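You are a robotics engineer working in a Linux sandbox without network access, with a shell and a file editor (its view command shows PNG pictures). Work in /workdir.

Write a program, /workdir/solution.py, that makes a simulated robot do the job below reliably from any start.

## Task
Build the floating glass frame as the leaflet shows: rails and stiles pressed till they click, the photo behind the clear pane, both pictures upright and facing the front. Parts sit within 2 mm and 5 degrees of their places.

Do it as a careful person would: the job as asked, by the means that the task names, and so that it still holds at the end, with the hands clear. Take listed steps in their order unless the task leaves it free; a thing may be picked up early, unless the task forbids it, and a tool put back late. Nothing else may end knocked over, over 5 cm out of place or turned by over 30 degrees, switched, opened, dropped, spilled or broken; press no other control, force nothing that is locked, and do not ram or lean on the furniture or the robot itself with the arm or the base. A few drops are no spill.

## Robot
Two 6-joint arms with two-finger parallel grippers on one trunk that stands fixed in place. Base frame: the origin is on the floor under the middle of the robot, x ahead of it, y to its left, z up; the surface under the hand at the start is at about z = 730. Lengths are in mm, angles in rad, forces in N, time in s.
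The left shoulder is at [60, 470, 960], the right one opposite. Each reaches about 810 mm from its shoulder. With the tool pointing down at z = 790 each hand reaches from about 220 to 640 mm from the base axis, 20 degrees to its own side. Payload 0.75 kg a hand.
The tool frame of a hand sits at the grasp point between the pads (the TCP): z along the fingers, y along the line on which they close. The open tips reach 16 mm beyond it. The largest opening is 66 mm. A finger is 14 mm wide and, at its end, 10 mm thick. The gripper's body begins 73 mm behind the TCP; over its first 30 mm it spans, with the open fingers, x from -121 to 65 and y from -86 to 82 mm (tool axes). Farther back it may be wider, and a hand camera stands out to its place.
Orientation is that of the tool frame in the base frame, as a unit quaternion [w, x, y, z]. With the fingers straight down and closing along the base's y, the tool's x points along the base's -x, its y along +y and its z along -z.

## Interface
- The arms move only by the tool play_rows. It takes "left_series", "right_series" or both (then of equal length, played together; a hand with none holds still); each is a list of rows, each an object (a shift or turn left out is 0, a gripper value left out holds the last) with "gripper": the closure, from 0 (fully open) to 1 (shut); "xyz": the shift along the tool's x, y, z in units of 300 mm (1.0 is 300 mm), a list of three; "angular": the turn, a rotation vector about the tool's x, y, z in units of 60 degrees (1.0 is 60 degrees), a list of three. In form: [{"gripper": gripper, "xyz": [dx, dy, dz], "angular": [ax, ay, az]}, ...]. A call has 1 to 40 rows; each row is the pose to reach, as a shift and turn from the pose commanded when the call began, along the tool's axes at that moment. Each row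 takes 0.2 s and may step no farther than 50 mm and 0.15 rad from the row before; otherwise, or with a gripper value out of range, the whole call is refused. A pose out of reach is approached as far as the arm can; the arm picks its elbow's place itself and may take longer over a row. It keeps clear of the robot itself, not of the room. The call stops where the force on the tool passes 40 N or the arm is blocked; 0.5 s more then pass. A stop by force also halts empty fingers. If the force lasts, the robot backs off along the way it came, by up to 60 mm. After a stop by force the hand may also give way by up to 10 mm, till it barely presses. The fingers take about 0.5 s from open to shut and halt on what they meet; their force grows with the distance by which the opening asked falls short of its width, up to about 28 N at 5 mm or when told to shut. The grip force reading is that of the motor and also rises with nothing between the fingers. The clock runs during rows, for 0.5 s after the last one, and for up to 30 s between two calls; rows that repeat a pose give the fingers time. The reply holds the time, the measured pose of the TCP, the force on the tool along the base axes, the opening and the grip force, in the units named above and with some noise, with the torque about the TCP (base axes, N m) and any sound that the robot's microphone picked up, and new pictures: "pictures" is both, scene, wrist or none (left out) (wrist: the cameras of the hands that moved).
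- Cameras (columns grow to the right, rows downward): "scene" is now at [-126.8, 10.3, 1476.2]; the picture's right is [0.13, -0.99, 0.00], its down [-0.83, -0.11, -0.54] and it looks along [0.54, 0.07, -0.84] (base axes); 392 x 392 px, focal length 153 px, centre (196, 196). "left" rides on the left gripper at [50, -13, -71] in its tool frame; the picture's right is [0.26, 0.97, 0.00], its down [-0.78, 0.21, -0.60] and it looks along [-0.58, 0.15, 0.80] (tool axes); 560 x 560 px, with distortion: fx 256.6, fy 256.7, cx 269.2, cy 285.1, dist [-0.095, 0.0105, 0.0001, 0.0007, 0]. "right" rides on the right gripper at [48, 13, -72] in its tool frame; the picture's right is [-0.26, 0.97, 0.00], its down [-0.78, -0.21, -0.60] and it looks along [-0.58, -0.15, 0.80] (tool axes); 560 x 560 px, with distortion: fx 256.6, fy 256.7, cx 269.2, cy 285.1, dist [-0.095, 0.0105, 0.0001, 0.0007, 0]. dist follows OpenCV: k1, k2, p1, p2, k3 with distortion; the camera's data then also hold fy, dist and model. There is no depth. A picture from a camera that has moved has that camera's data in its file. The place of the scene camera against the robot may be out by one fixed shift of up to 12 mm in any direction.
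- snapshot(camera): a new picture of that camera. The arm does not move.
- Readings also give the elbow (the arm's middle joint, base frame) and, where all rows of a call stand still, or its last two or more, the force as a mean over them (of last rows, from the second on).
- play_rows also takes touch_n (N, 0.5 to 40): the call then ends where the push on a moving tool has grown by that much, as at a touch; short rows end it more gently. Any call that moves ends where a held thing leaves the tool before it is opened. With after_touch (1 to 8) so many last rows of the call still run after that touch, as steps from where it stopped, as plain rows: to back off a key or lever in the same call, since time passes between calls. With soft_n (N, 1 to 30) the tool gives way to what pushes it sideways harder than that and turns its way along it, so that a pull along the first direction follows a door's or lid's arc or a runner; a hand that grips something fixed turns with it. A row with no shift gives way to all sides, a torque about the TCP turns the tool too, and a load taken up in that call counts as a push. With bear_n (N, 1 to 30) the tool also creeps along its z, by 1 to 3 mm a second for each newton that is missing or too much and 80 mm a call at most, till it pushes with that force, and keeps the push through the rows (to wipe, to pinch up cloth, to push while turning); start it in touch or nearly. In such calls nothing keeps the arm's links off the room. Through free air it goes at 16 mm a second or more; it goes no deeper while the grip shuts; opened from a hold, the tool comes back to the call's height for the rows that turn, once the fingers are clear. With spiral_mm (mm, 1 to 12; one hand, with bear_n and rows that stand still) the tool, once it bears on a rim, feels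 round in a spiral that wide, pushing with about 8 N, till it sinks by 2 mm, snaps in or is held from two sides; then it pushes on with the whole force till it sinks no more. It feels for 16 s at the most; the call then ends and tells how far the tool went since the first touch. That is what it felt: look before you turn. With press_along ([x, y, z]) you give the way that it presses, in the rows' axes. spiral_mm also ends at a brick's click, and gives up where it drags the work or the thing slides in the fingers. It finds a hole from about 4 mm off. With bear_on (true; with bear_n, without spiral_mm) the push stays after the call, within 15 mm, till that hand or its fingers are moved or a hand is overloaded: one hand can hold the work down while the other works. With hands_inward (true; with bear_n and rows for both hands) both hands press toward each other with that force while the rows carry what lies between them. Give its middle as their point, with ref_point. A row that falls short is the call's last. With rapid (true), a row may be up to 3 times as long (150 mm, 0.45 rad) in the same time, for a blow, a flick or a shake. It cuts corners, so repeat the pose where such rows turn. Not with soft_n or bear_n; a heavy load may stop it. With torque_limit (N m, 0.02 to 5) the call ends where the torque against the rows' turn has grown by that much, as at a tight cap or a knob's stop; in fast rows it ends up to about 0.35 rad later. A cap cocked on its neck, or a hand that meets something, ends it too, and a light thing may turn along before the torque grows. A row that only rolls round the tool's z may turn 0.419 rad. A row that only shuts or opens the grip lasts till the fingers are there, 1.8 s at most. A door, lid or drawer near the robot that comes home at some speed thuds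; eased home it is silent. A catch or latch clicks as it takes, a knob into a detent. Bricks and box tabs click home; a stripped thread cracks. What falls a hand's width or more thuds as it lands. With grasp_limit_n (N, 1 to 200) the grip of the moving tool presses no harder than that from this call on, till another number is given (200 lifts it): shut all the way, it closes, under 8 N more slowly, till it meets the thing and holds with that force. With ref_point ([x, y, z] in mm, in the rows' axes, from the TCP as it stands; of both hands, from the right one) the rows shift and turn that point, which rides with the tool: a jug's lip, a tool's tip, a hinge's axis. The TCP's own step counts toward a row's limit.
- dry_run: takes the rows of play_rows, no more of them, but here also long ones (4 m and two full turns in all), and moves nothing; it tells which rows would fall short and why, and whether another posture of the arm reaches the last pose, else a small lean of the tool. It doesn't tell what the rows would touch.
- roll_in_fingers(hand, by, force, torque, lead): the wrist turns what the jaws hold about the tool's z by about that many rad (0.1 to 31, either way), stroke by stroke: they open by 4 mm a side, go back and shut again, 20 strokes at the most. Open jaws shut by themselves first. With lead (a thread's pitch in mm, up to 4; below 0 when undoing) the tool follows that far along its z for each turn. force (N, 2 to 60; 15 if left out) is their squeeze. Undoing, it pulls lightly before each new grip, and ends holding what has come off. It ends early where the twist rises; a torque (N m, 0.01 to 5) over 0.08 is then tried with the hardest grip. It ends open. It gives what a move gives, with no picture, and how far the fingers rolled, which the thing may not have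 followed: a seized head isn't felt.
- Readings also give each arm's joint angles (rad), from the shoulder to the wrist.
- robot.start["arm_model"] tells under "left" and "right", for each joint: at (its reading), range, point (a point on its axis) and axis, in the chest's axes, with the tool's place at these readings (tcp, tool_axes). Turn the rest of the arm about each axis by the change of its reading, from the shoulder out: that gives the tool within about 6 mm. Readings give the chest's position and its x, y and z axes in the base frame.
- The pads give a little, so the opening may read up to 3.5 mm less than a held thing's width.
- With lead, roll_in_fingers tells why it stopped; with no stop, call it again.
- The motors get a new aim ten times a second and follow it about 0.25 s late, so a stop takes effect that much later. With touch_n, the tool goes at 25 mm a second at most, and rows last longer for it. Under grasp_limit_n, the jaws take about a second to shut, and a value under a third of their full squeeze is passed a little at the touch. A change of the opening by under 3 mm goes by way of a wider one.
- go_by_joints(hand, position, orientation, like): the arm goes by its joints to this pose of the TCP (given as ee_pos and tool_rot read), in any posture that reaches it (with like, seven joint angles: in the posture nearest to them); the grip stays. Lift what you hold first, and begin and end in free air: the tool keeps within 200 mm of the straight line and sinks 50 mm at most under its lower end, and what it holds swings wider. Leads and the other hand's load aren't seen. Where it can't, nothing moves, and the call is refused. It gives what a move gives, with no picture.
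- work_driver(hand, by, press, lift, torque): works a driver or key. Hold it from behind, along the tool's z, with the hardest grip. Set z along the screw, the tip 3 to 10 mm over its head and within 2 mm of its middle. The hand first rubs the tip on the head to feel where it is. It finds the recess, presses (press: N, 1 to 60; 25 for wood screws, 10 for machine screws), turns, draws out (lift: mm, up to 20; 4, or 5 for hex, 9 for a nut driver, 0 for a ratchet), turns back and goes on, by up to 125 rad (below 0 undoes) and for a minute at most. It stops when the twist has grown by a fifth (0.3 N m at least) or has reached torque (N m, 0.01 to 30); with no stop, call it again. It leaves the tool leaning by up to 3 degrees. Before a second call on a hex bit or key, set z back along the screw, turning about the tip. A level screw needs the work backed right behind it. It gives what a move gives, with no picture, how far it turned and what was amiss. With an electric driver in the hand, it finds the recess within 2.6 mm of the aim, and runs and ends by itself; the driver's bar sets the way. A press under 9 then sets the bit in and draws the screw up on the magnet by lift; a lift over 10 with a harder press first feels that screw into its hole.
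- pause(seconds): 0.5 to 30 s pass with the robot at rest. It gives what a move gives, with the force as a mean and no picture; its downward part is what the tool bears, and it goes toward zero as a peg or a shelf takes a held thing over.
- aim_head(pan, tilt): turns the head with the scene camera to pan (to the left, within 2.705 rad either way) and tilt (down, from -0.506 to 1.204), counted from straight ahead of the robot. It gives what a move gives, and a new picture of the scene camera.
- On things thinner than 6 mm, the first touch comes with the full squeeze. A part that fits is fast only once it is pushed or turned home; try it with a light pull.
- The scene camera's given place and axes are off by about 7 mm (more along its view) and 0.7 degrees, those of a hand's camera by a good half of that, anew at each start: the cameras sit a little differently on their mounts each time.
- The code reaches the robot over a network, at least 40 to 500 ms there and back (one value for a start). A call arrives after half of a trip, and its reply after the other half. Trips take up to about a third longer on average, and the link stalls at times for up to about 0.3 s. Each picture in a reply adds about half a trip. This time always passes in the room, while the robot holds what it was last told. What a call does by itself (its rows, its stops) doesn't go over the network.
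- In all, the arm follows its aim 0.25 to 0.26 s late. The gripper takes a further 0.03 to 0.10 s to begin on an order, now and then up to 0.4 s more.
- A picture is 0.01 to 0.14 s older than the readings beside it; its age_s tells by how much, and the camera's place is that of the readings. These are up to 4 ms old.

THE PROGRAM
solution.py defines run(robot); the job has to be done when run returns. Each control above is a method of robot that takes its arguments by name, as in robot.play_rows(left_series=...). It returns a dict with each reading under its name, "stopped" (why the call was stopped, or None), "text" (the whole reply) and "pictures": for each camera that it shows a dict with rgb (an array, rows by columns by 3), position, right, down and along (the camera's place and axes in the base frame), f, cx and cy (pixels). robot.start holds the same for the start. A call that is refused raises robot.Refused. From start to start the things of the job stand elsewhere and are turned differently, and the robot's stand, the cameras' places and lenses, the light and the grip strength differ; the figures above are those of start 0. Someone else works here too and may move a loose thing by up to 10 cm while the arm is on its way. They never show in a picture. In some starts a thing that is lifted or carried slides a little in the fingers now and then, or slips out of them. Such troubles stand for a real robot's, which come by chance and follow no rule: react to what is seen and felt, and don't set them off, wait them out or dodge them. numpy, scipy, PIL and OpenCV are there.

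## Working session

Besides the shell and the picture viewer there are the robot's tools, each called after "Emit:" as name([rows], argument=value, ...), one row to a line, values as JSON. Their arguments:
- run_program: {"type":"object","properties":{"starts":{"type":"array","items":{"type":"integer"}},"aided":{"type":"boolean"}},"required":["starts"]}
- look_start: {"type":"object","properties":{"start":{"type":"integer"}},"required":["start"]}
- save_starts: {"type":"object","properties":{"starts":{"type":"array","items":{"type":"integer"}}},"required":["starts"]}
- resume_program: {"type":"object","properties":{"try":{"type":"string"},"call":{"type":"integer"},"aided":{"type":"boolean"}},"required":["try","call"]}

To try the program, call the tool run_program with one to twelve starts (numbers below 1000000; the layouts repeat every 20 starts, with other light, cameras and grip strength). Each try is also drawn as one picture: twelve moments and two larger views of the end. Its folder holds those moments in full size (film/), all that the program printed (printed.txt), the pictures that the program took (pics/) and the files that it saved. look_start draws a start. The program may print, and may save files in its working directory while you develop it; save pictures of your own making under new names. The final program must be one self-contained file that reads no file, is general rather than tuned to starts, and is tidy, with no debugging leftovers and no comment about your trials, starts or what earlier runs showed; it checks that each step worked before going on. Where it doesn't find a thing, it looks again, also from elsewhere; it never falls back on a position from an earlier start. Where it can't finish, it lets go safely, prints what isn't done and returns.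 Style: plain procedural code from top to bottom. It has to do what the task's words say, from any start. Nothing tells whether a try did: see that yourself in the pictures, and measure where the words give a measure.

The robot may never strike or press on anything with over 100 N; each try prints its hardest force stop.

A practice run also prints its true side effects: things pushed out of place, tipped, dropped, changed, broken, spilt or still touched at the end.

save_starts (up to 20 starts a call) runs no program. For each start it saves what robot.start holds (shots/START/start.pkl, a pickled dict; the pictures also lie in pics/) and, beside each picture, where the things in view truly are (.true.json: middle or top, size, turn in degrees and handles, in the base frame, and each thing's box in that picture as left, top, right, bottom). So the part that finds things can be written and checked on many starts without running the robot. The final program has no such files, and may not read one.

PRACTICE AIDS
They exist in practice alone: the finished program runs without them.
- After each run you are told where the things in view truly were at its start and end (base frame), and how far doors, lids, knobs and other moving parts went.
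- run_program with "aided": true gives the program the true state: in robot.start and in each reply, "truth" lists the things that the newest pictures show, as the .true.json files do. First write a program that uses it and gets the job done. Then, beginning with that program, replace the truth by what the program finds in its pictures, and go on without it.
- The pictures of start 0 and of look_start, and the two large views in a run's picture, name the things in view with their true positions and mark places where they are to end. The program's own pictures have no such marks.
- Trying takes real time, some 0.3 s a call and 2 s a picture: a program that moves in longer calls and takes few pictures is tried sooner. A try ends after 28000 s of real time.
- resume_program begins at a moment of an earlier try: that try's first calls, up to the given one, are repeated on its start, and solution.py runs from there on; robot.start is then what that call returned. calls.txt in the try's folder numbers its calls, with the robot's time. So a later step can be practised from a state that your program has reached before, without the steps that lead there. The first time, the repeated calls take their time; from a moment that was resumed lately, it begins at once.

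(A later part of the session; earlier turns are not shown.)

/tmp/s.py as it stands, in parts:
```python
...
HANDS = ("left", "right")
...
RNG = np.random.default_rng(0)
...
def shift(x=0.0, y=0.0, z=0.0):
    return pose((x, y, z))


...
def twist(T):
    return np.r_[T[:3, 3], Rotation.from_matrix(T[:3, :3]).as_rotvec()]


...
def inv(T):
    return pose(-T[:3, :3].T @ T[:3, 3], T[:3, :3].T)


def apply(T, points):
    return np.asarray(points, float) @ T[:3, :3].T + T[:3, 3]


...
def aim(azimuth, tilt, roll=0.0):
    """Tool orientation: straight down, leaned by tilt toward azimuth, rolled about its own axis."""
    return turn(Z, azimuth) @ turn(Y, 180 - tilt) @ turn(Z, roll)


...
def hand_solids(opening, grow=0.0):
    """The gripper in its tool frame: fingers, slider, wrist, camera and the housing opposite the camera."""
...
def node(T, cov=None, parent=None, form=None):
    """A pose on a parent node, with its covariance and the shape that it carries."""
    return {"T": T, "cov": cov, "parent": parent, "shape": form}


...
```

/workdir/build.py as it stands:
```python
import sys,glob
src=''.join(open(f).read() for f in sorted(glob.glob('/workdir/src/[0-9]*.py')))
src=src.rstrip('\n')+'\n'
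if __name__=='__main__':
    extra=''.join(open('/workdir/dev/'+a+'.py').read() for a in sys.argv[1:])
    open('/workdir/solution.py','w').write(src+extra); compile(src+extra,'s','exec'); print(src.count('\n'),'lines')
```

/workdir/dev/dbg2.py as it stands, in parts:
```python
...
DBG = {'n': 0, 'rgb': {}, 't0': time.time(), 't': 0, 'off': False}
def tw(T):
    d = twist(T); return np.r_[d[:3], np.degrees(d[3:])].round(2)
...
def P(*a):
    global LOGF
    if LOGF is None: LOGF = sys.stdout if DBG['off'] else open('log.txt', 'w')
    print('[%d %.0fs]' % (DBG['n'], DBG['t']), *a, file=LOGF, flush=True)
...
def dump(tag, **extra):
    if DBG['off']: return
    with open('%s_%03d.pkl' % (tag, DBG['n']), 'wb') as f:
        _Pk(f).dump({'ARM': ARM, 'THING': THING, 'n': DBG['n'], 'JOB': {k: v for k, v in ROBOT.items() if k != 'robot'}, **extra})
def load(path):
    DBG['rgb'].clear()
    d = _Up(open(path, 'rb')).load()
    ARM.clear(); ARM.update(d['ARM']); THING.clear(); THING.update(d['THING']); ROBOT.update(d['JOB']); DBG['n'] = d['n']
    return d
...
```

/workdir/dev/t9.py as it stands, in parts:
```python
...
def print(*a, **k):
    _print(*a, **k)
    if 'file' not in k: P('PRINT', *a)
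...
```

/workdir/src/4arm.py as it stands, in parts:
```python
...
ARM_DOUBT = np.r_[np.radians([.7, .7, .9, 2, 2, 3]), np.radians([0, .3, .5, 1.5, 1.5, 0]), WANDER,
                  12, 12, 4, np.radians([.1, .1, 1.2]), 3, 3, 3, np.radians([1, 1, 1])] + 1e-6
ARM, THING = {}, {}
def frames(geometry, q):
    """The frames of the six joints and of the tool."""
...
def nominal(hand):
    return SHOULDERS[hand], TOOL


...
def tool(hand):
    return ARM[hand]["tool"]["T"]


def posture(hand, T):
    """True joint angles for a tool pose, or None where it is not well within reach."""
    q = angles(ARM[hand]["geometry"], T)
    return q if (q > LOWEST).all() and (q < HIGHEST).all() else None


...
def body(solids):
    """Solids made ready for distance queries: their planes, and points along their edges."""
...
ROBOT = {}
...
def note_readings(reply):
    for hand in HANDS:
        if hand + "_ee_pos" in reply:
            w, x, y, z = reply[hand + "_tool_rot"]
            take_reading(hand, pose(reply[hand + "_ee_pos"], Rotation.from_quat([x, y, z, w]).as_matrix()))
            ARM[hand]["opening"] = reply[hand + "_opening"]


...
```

```bash
cd /workdir && cat > dev/t12.py <<'E'
import re
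@guarded
def run(robot):
    for hand in HANDS:
        ARM[hand] = {"errors": np.zeros(30), "doubt": np.diag(ARM_DOUBT ** 2), "tool": node(np.eye(4)), "side": np.zeros(6)}
    ROBOT.update(robot=robot, clicks=0); note_readings(robot.start)
    out=[]; shown=0
    for hand in HANDS:
        T0=tool(hand); n=0
        while n<70:
            s=1 if hand=='left' else -1
            T=shift(RNG.uniform(380,450),s*RNG.uniform(-80,420),RNG.uniform(760,900))@aim(RNG.uniform(-120,120),RNG.uniform(0,80),RNG.uniform(-180,180))
            Ts=[shift(x=-6*k)@T for k in range(38)]
            if any(posture(hand,t) is None for t in Ts[::4]): continue
            if min(apply(T,np.vstack(hand_solids(66)))[:,2])<735: continue
            q0,q1=ARM[hand]['q'],posture(hand,T)
            mid=[frames(nominal(hand),(q0+q1)/2)[-1]]
            steps=[twist(inv(T0)@t) for t in mid+Ts]
            rows=[{"xyz":(d[:3]/300).tolist(),"angular":(d[3:]/(np.pi/3)).tolist()} for d in steps]
            n+=1
            try: r=robot.dry_run(**{hand+'_series':rows})
            except Exception as e: P('refused',str(e)[:200]); continue
            out.append((hand,Ts,r['text']))
            if shown<6: P(r['text'][:700]); shown+=1
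    pickle.dump(out,open('map.pkl','wb'))
E
python build.py dbg2 t12 && echo ok
```

```text
1460 lines
ok
```

Emit:
run_program(starts=[0])

```text
start 0: the program ran to its end; ended at 55 s after 140 calls; force stops 0; side effects: none; picture: runs/019_start0/film.png
truly, at the start (base frame, mm): sunset photo pane middle [443.0, 290.0, 816.0], turned -90.0 degrees; clear cover pane middle [518.0, 350.0, 816.0], turned -90.0 degrees; backdrop picture middle [538.0, -205.0, 850.0], turned -90.0 degrees; mortised bottom rail middle [395.0, 299.0, 751.0], turned -98.0 degrees; grooved stile middle [368.0, -132.0, 753.0], turned -88.0 degrees; grooved stile middle [360.0, -186.0, 753.0], turned -93.0 degrees; nailed top rail middle [412.0, -285.0, 747.0], turned -137.0 degrees; floating frame parts board middle [425.0, 50.0, 745.0], turned -90.0 degrees; weighted plinth middle [475.0, 50.0, 749.0], turned -90.0 degrees; round foot middle [520.0, -445.0, 739.0], turned -90.0 degrees
truly, at the end (base frame, mm): sunset photo pane middle [443.0, 290.0, 816.0], turned -90.0 degrees; clear cover pane middle [518.0, 350.0, 816.0], turned -90.0 degrees; backdrop picture middle [538.0, -205.0, 850.0], turned -90.0 degrees; mortised bottom rail middle [395.0, 299.0, 751.0], turned -98.0 degrees; grooved stile middle [368.0, -132.0, 753.0], turned -88.0 degrees; grooved stile middle [360.0, -186.0, 753.0], turned -93.0 degrees; nailed top rail middle [412.0, -285.0, 747.0], turned -137.0 degrees; floating frame parts board middle [425.0, 50.0, 745.0], turned -90.0 degrees; weighted plinth middle [475.0, 50.0, 749.0], turned -90.0 degrees; round foot middle [520.0, -445.0, 739.0], turned -90.0 degrees
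```

```bash
cd /workdir && cut -c1-420 runs/019_start0/log.txt | head -24
```

```text
[0 0s] left hand would fall short: row 36, 37, 38, 39 (row 36: the arm would meet the robot's body; short by 7.0 mm and 0.0 rad; no clear posture reaches the last pose from here)
[0 0s] left hand would fall short: row 38, 39 (row 38: the arm would meet the robot's body; short by 7.0 mm and 0.0 rad; no clear posture reaches the last pose from here)
[0 0s] left hand would fall short: row 26, 27, 28, 29, 30, 31, 32, 33, 34, 35, 36, 37, 38, 39 (row 26: the arm would meet the robot's body; short by 9.0 mm and 0.0 rad; no clear posture reaches the last pose from here)
[0 0s] every row is in reach
[0 0s] every row is in reach
[0 0s] left hand would fall short: row 2, 3, 4, 5, 6, 7, 8, 9, 10, 11, 12, 13, 14, 15, 16, 17, 18, 19, 20, 21, 22, 23, 24, 25, 26, 27, 28, 29, 30, 31, 32, 33, 34, 35, 36, 37, 38, 39 (row 2: joint 6 at its end (1 is at the shoulder); short by 36.0 mm and 0.995 rad; another posture of the arm reaches the last pose)
[0 0s] END real 100 s, cpu 4 s
```

```bash
cd /workdir && cat > dev/d2.py <<'E'
exec(open('dev/off.py').read())
import re
out=pickle.load(open('runs/019_start0/map.pkl','rb'))
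rows=[]
for hand,Ts,text in out:
    m=re.search(r"\(row (\d+): the arm would meet the robot's body; short by ([\d.]+)",text)
    if m:
        k=int(m.group(1))-2
        if k<1: continue
        T=shift(x=float(m.group(2)))@Ts[k]; hit=1
    elif 'every' in text: T=Ts[-1]; hit=0
    else: continue
    rows.append((hand,T,hit))
sol=hand_solids(66)
for top in (836,):
  for hand,T,hit in rows:
    # least x of hand points that lie under the top
    res=[]
    for s in sol:
        p=apply(T,body([s])[1]); d=np.maximum(p[:,0]-190,p[:,2]-top); res.append((d.min(),p[d.argmin()]))
    k=int(np.argmin([r[0] for r in res]))
    if hit or res[k][0]<25: print(hand[0],hit,k,'%.0f'%res[k][0],res[k][1].round(),end=' | ')
E
python dev/d2.py
```

```text
l 1 0 -5 [185. 267. 830.] | l 1 3 -14 [176. 107. 815.] | l 1 6 -22 [168. -36. 810.] | l 0 0 3 [188. 151. 839.] | l 0 0 2 [190. 255. 838.] | l 0 6 20 [166. 280. 856.] | l 1 7 -23 [162. 265. 813.] | l 1 6 -24 [166. 285. 810.] | l 1 6 -22 [168.  32. 812.] | l 0 0 -8 [182. 190. 828.] | l 0 0 24 [210. 235. 860.] | l 1 9 -29 [161.  91. 804.] | l 0 0 -6 [180.  88. 830.] | l 1 6 -19 [161. 163. 817.] | l 1 3 -8 [181. 132. 828.] | l 0 0 17 [203. 141. 853.] | l 1 0 -13 [176. -26. 823.] | l 0 8 -6 [149. 218. 830.] | l 1 0 -12 [178. 189. 815.] | l 1 0 -5 [185. 258. 826.] | l 1 3 -6 [179.  53. 830.] | l 0 9 -24 [134. 180. 812.] | l 0 8 -9 [127. 152. 827.] | l 1 8 -24 [166. 257. 804.] | l 0 0 21 [175. 198. 857.] | l 1 0 -6 [179.  10. 830.] | l 0 0 3 [182. 231. 839.] | l 1 4 -13 [177. 188. 815.] | l 1 8 -19 [171. 108. 816.] | l 0 3 -3 [184. 198. 833.] | l 0 8 -1 [ 85. 112. 835.] | l 1 8 -13 [ 89. 224. 823.] | l 1 0 -5 [183. 294. 831.] | l 1 6 -11 [179.  51. 802.] | l 1 1 -15 [175. 400. 819.] | l 0 8 -1 [109. 202. 835.] | l 1 0 -9 [181. 244. 818.] | l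 1 8 -21 [169.  65. 814.] | l 0 0 8 [163. 277. 844.] | l 0 3 12 [202.  54. 846.] | l 1 0 -10 [180. 377. 824.] | l 1 6 -18 [147.  -7. 818.] | l 0 3 -4 [186.  55. 826.] | l 0 3 1 [159. 280. 837.] | l 1 6 -20 [170. 315. 806.] | l 1 0 -9 [181. 208. 822.] | l 0 3 3 [193. 332. 834.] | l 1 0 -6 [178. 344. 830.] | r 1 0 -11 [ 179. -270.  820.] | r 0 3 -6 [ 184. -296.  826.] | r 1 3 -9 [174. -34. 827.] | r 0 0 6 [149. -58. 842.] | r 1 9 -25 [ 165. -250.  811.] | r 0 0 17 [ 186. -208.  853.] | r 1 9 -13 [ 177. -281.  821.] | r 1 9 -16 [ 168. -196.  820.] | r 1 9 -20 [ 170. -203.  807.] | r 0 3 -10 [ 180. -170.  824.] | r 1 8 -10 [137.  10. 826.] | r 1 8 -20 [167. -77. 816.] | r 1 3 -5 [ 181. -208.  831.] | r 1 6 -18 [ 165. -239.  818.] | r 0 0 21 [ 211. -136.  856.] | r 1 9 -27 [ 162. -211.  809.] | r 1 4 -14 [ 176. -198.  813.] | r 1 8 -13 [ 170. -239.  823.] | r 0 3 -3 [167.  46. 833.] | r 0 8 -0 [ 181. -332.  836.] | r 1 6 -21 [ 169. -194.  810.] | r 0 3 -11 [ 176. -242.  825.] | r 0 3 -13 [ 175. -219.  823.] | r 1 6 -14 [ 160. -200.  822.] | r 1 8 -24 [ 162. -259.  812.] | r 1 3 -5 [185. -78. 827.] | r 1 1 -14 [173. -54. 822.] | r 0 0 17 [ 161. -325.  853.] | r 1 9 -29 [ 161. -110.  799.] | r 0 9 -17 [ 170. -262.  819.] | r 0 3 19 [ 191. -109.  855.] | r 0 0 2 [192. -52. 833.] | r 1 9 -22 [160. -62. 814.] | r 1 9 -35 [155. -76. 794.] | r 1 3 -7 [ 179. -130.  829.] | r 1 9 -24 [ 161. -118.  812.] | r 1 0 -13 [ 171. -172.  823.] | r 0 3 19 [ 200. -136.  855.] | r 1 9 -13 [ 117. -299.  823.] | r 0 9 -21 [  53. -153.  815.] | r 1 9 -19 [171.  13. 811.] | r 1 1 -12 [ 176. -275.  824.] | r 1 8 -25 [ 165. -280.  810.] | r 1 5 -17 [ 173. -162.  819.] | r 1 6 -16 [ 174. -177.  816.] | r 1 9 -18 [ 172. -113.  810.] | r 0 9 3 [ 186. -217.  839.] | r 1 0 -7 [ 183. -136.  823.] | r 1 3 -11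 [ 179. -120.  820.] | r 1 9 -33 [ 157. -113.  799.] | r 1 5 -16 [174. -20. 819.] | r 1 0 -11 [ 179. -177.  821.] | r 1 3 -7 [ 182. -107.  829.] | r 1 8 -25 [ 165. -243.  809.] | r 1 8 -28 [ 162. -158.  808.] | r 1 3 -10 [ 180. -101.  824.] | 
```

```bash
cd /workdir && grep -h "robot's body" runs/017*/log.txt | sed 's/  */ /g' | cut -c1-300 | head; W=200 ./lg 017_start3 438 446 'innov'; python - <<'E'
exec(open('dev/off.py').read()); exec(open('dev/dbg2.py').read()); DBG['off']=True
load('runs/017_start3/seen_443.pkl')
h='left'; a=ARM[h]
for T in (tool(h), frames(nominal(h),a['read'])[-1], frames(nominal(h),a['command'])[-1]):
    print(tw(T), [round(min(np.maximum(p[:,0]-190,p[:,2]-836))) for s in hand_solids(35) for p in [apply(T,body([s])[1])]])
print(a['errors'][18:21])
E
```

```text
[433 686s] l 6 at [393.45 67.75 815.25] F [0.9, 2.5, 9.8] op 17.5 ["left hand out of reach, approached as far as the arm can: row 1 (row 1: the arm would meet the robot's body; short by 13.0 mm and 0.017 rad)"] 
[436 688s] l 7 at [393.53 67.79 816.28] F [-0.4, 3.0, 11.3] op 17.5 ["left hand out of reach, approached as far as the arm can: row 1 (row 1: the arm would meet the robot's body; short by 12.0 mm and 0.035 rad)"] 
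[441 693s] l 7 at [391.93 70.14 807.24] F [-0.1, 2.0, 2.7] op 35.4 ["left hand out of reach, approached as far as the arm can: row 1 (row 1: the arm would meet the robot's body; short by 8.0 mm and 0.035 rad)"] 
[438 688s] LOOK ['left', 'right'] ['first stile'] 0.9s plinth 282/285 board 37/51 photo 527/591 clear 269/285 backdr 61/68 first 216/229 second 11/11 bottom 193/208
[438 688s] first stile moved [0.08 0.11 0.22 -0.05 -0.16 -0.55] at [-26.55 57.21 17.87 0.27 0.26 179.86] sd [0.26 0.18 0.09 0.09 0.13 0.6]
[438 688s] REL first stile [-0.55 0.21 0.87 -0.17 0.17 -0.14] sd [0.26 0.18 0.09 0.09 0.13 0.6] plinth [439.21 20.9 759.01]
[439 691s] l 3 at [393.53 67.84 816.09] F [-0.3, 3.4, 11.0] op 17.5 
[440 692s] l 1 at [392.03 70.24 807.44] F [-1.1, 2.7, 1.5] op 35.4 
[441 693s] l 7 at [391.93 70.14 807.24] F [-0.1, 2.0, 2.7] op 35.4 ["left hand out of reach, approached as far as the arm can: row 1 (row 1: the arm would meet the robot's body; short by 8.0 mm and 0.
[441 693s] miss [33.07 7.66 -8.24] [-0. -0. -0.] dq [4.24 1.35 -0.78 3.41 -2.64 -0.25] side [-1 -1 1 -1 1 1]
[443 693s] LOOK ['left', 'right'] ['first stile'] 1.0s plinth 292/304 board 34/50 photo 450/451 clear 235/247 backdr 60/67 first 229/245 second 11/11 bottom 140/144
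[443 693s] first stile moved [0.8 -0.12 0.22 -0.3 0.1 -0.77] at [-26.26 57.07 17.62 -0. 0.04 178.99] sd [0.24 0.18 0.08 0.1 0.12 0.57]
[443 693s] PRINT DONE first stile [-0.26 0.07 0.62 -0.03 -0. -1.01] clicks 2 t 693
[443 693s] CHECKPOINT in first stile
[443 693s] PLAN second stile right cost 0.4 pad [0. 0. 34.] dir [-0.91 0. -0.42] camx [0.42 -0. -0.91] stop None 1.7s
[444 697s] r 1 at [384.34 -92.84 877.27] F [0.0, 0.2, 0.5] op 35.9 
[445 703s] l 24 at [324.4 419.98 1089.08] F [2.9, -0.3, 0.1] op 35.4 ['heard: pop'] 
[445 703s] miss [-1.99 -3.86 -9.44] [-0.06 0.54 -0.03] dq [-0.93 -0.09 1.82 0.01 -1.2 -0.91] side [1 -1 1 -1 1 1]
[446 712s] r 40 at [403.59 -140.26 836.84] F [-0.8, -0.2, 1.9] op 35.9 
[390.68  69.79 807.61 -13.25 102.63   8.37] [168, 156, 130, 153, 140, 113, 70, -22, 58, 61]
[380.44  84.19 792.75 -17.79 106.35   9.44] [160, 147, 122, 141, 127, 101, 56, -25, 45, 56]
[381.71  83.95 795.68 -17.89 106.34   8.99] [161, 148, 123, 142, 128, 102, 58, -22, 46, 57]
[ 5.74 -8.9   2.25]
```

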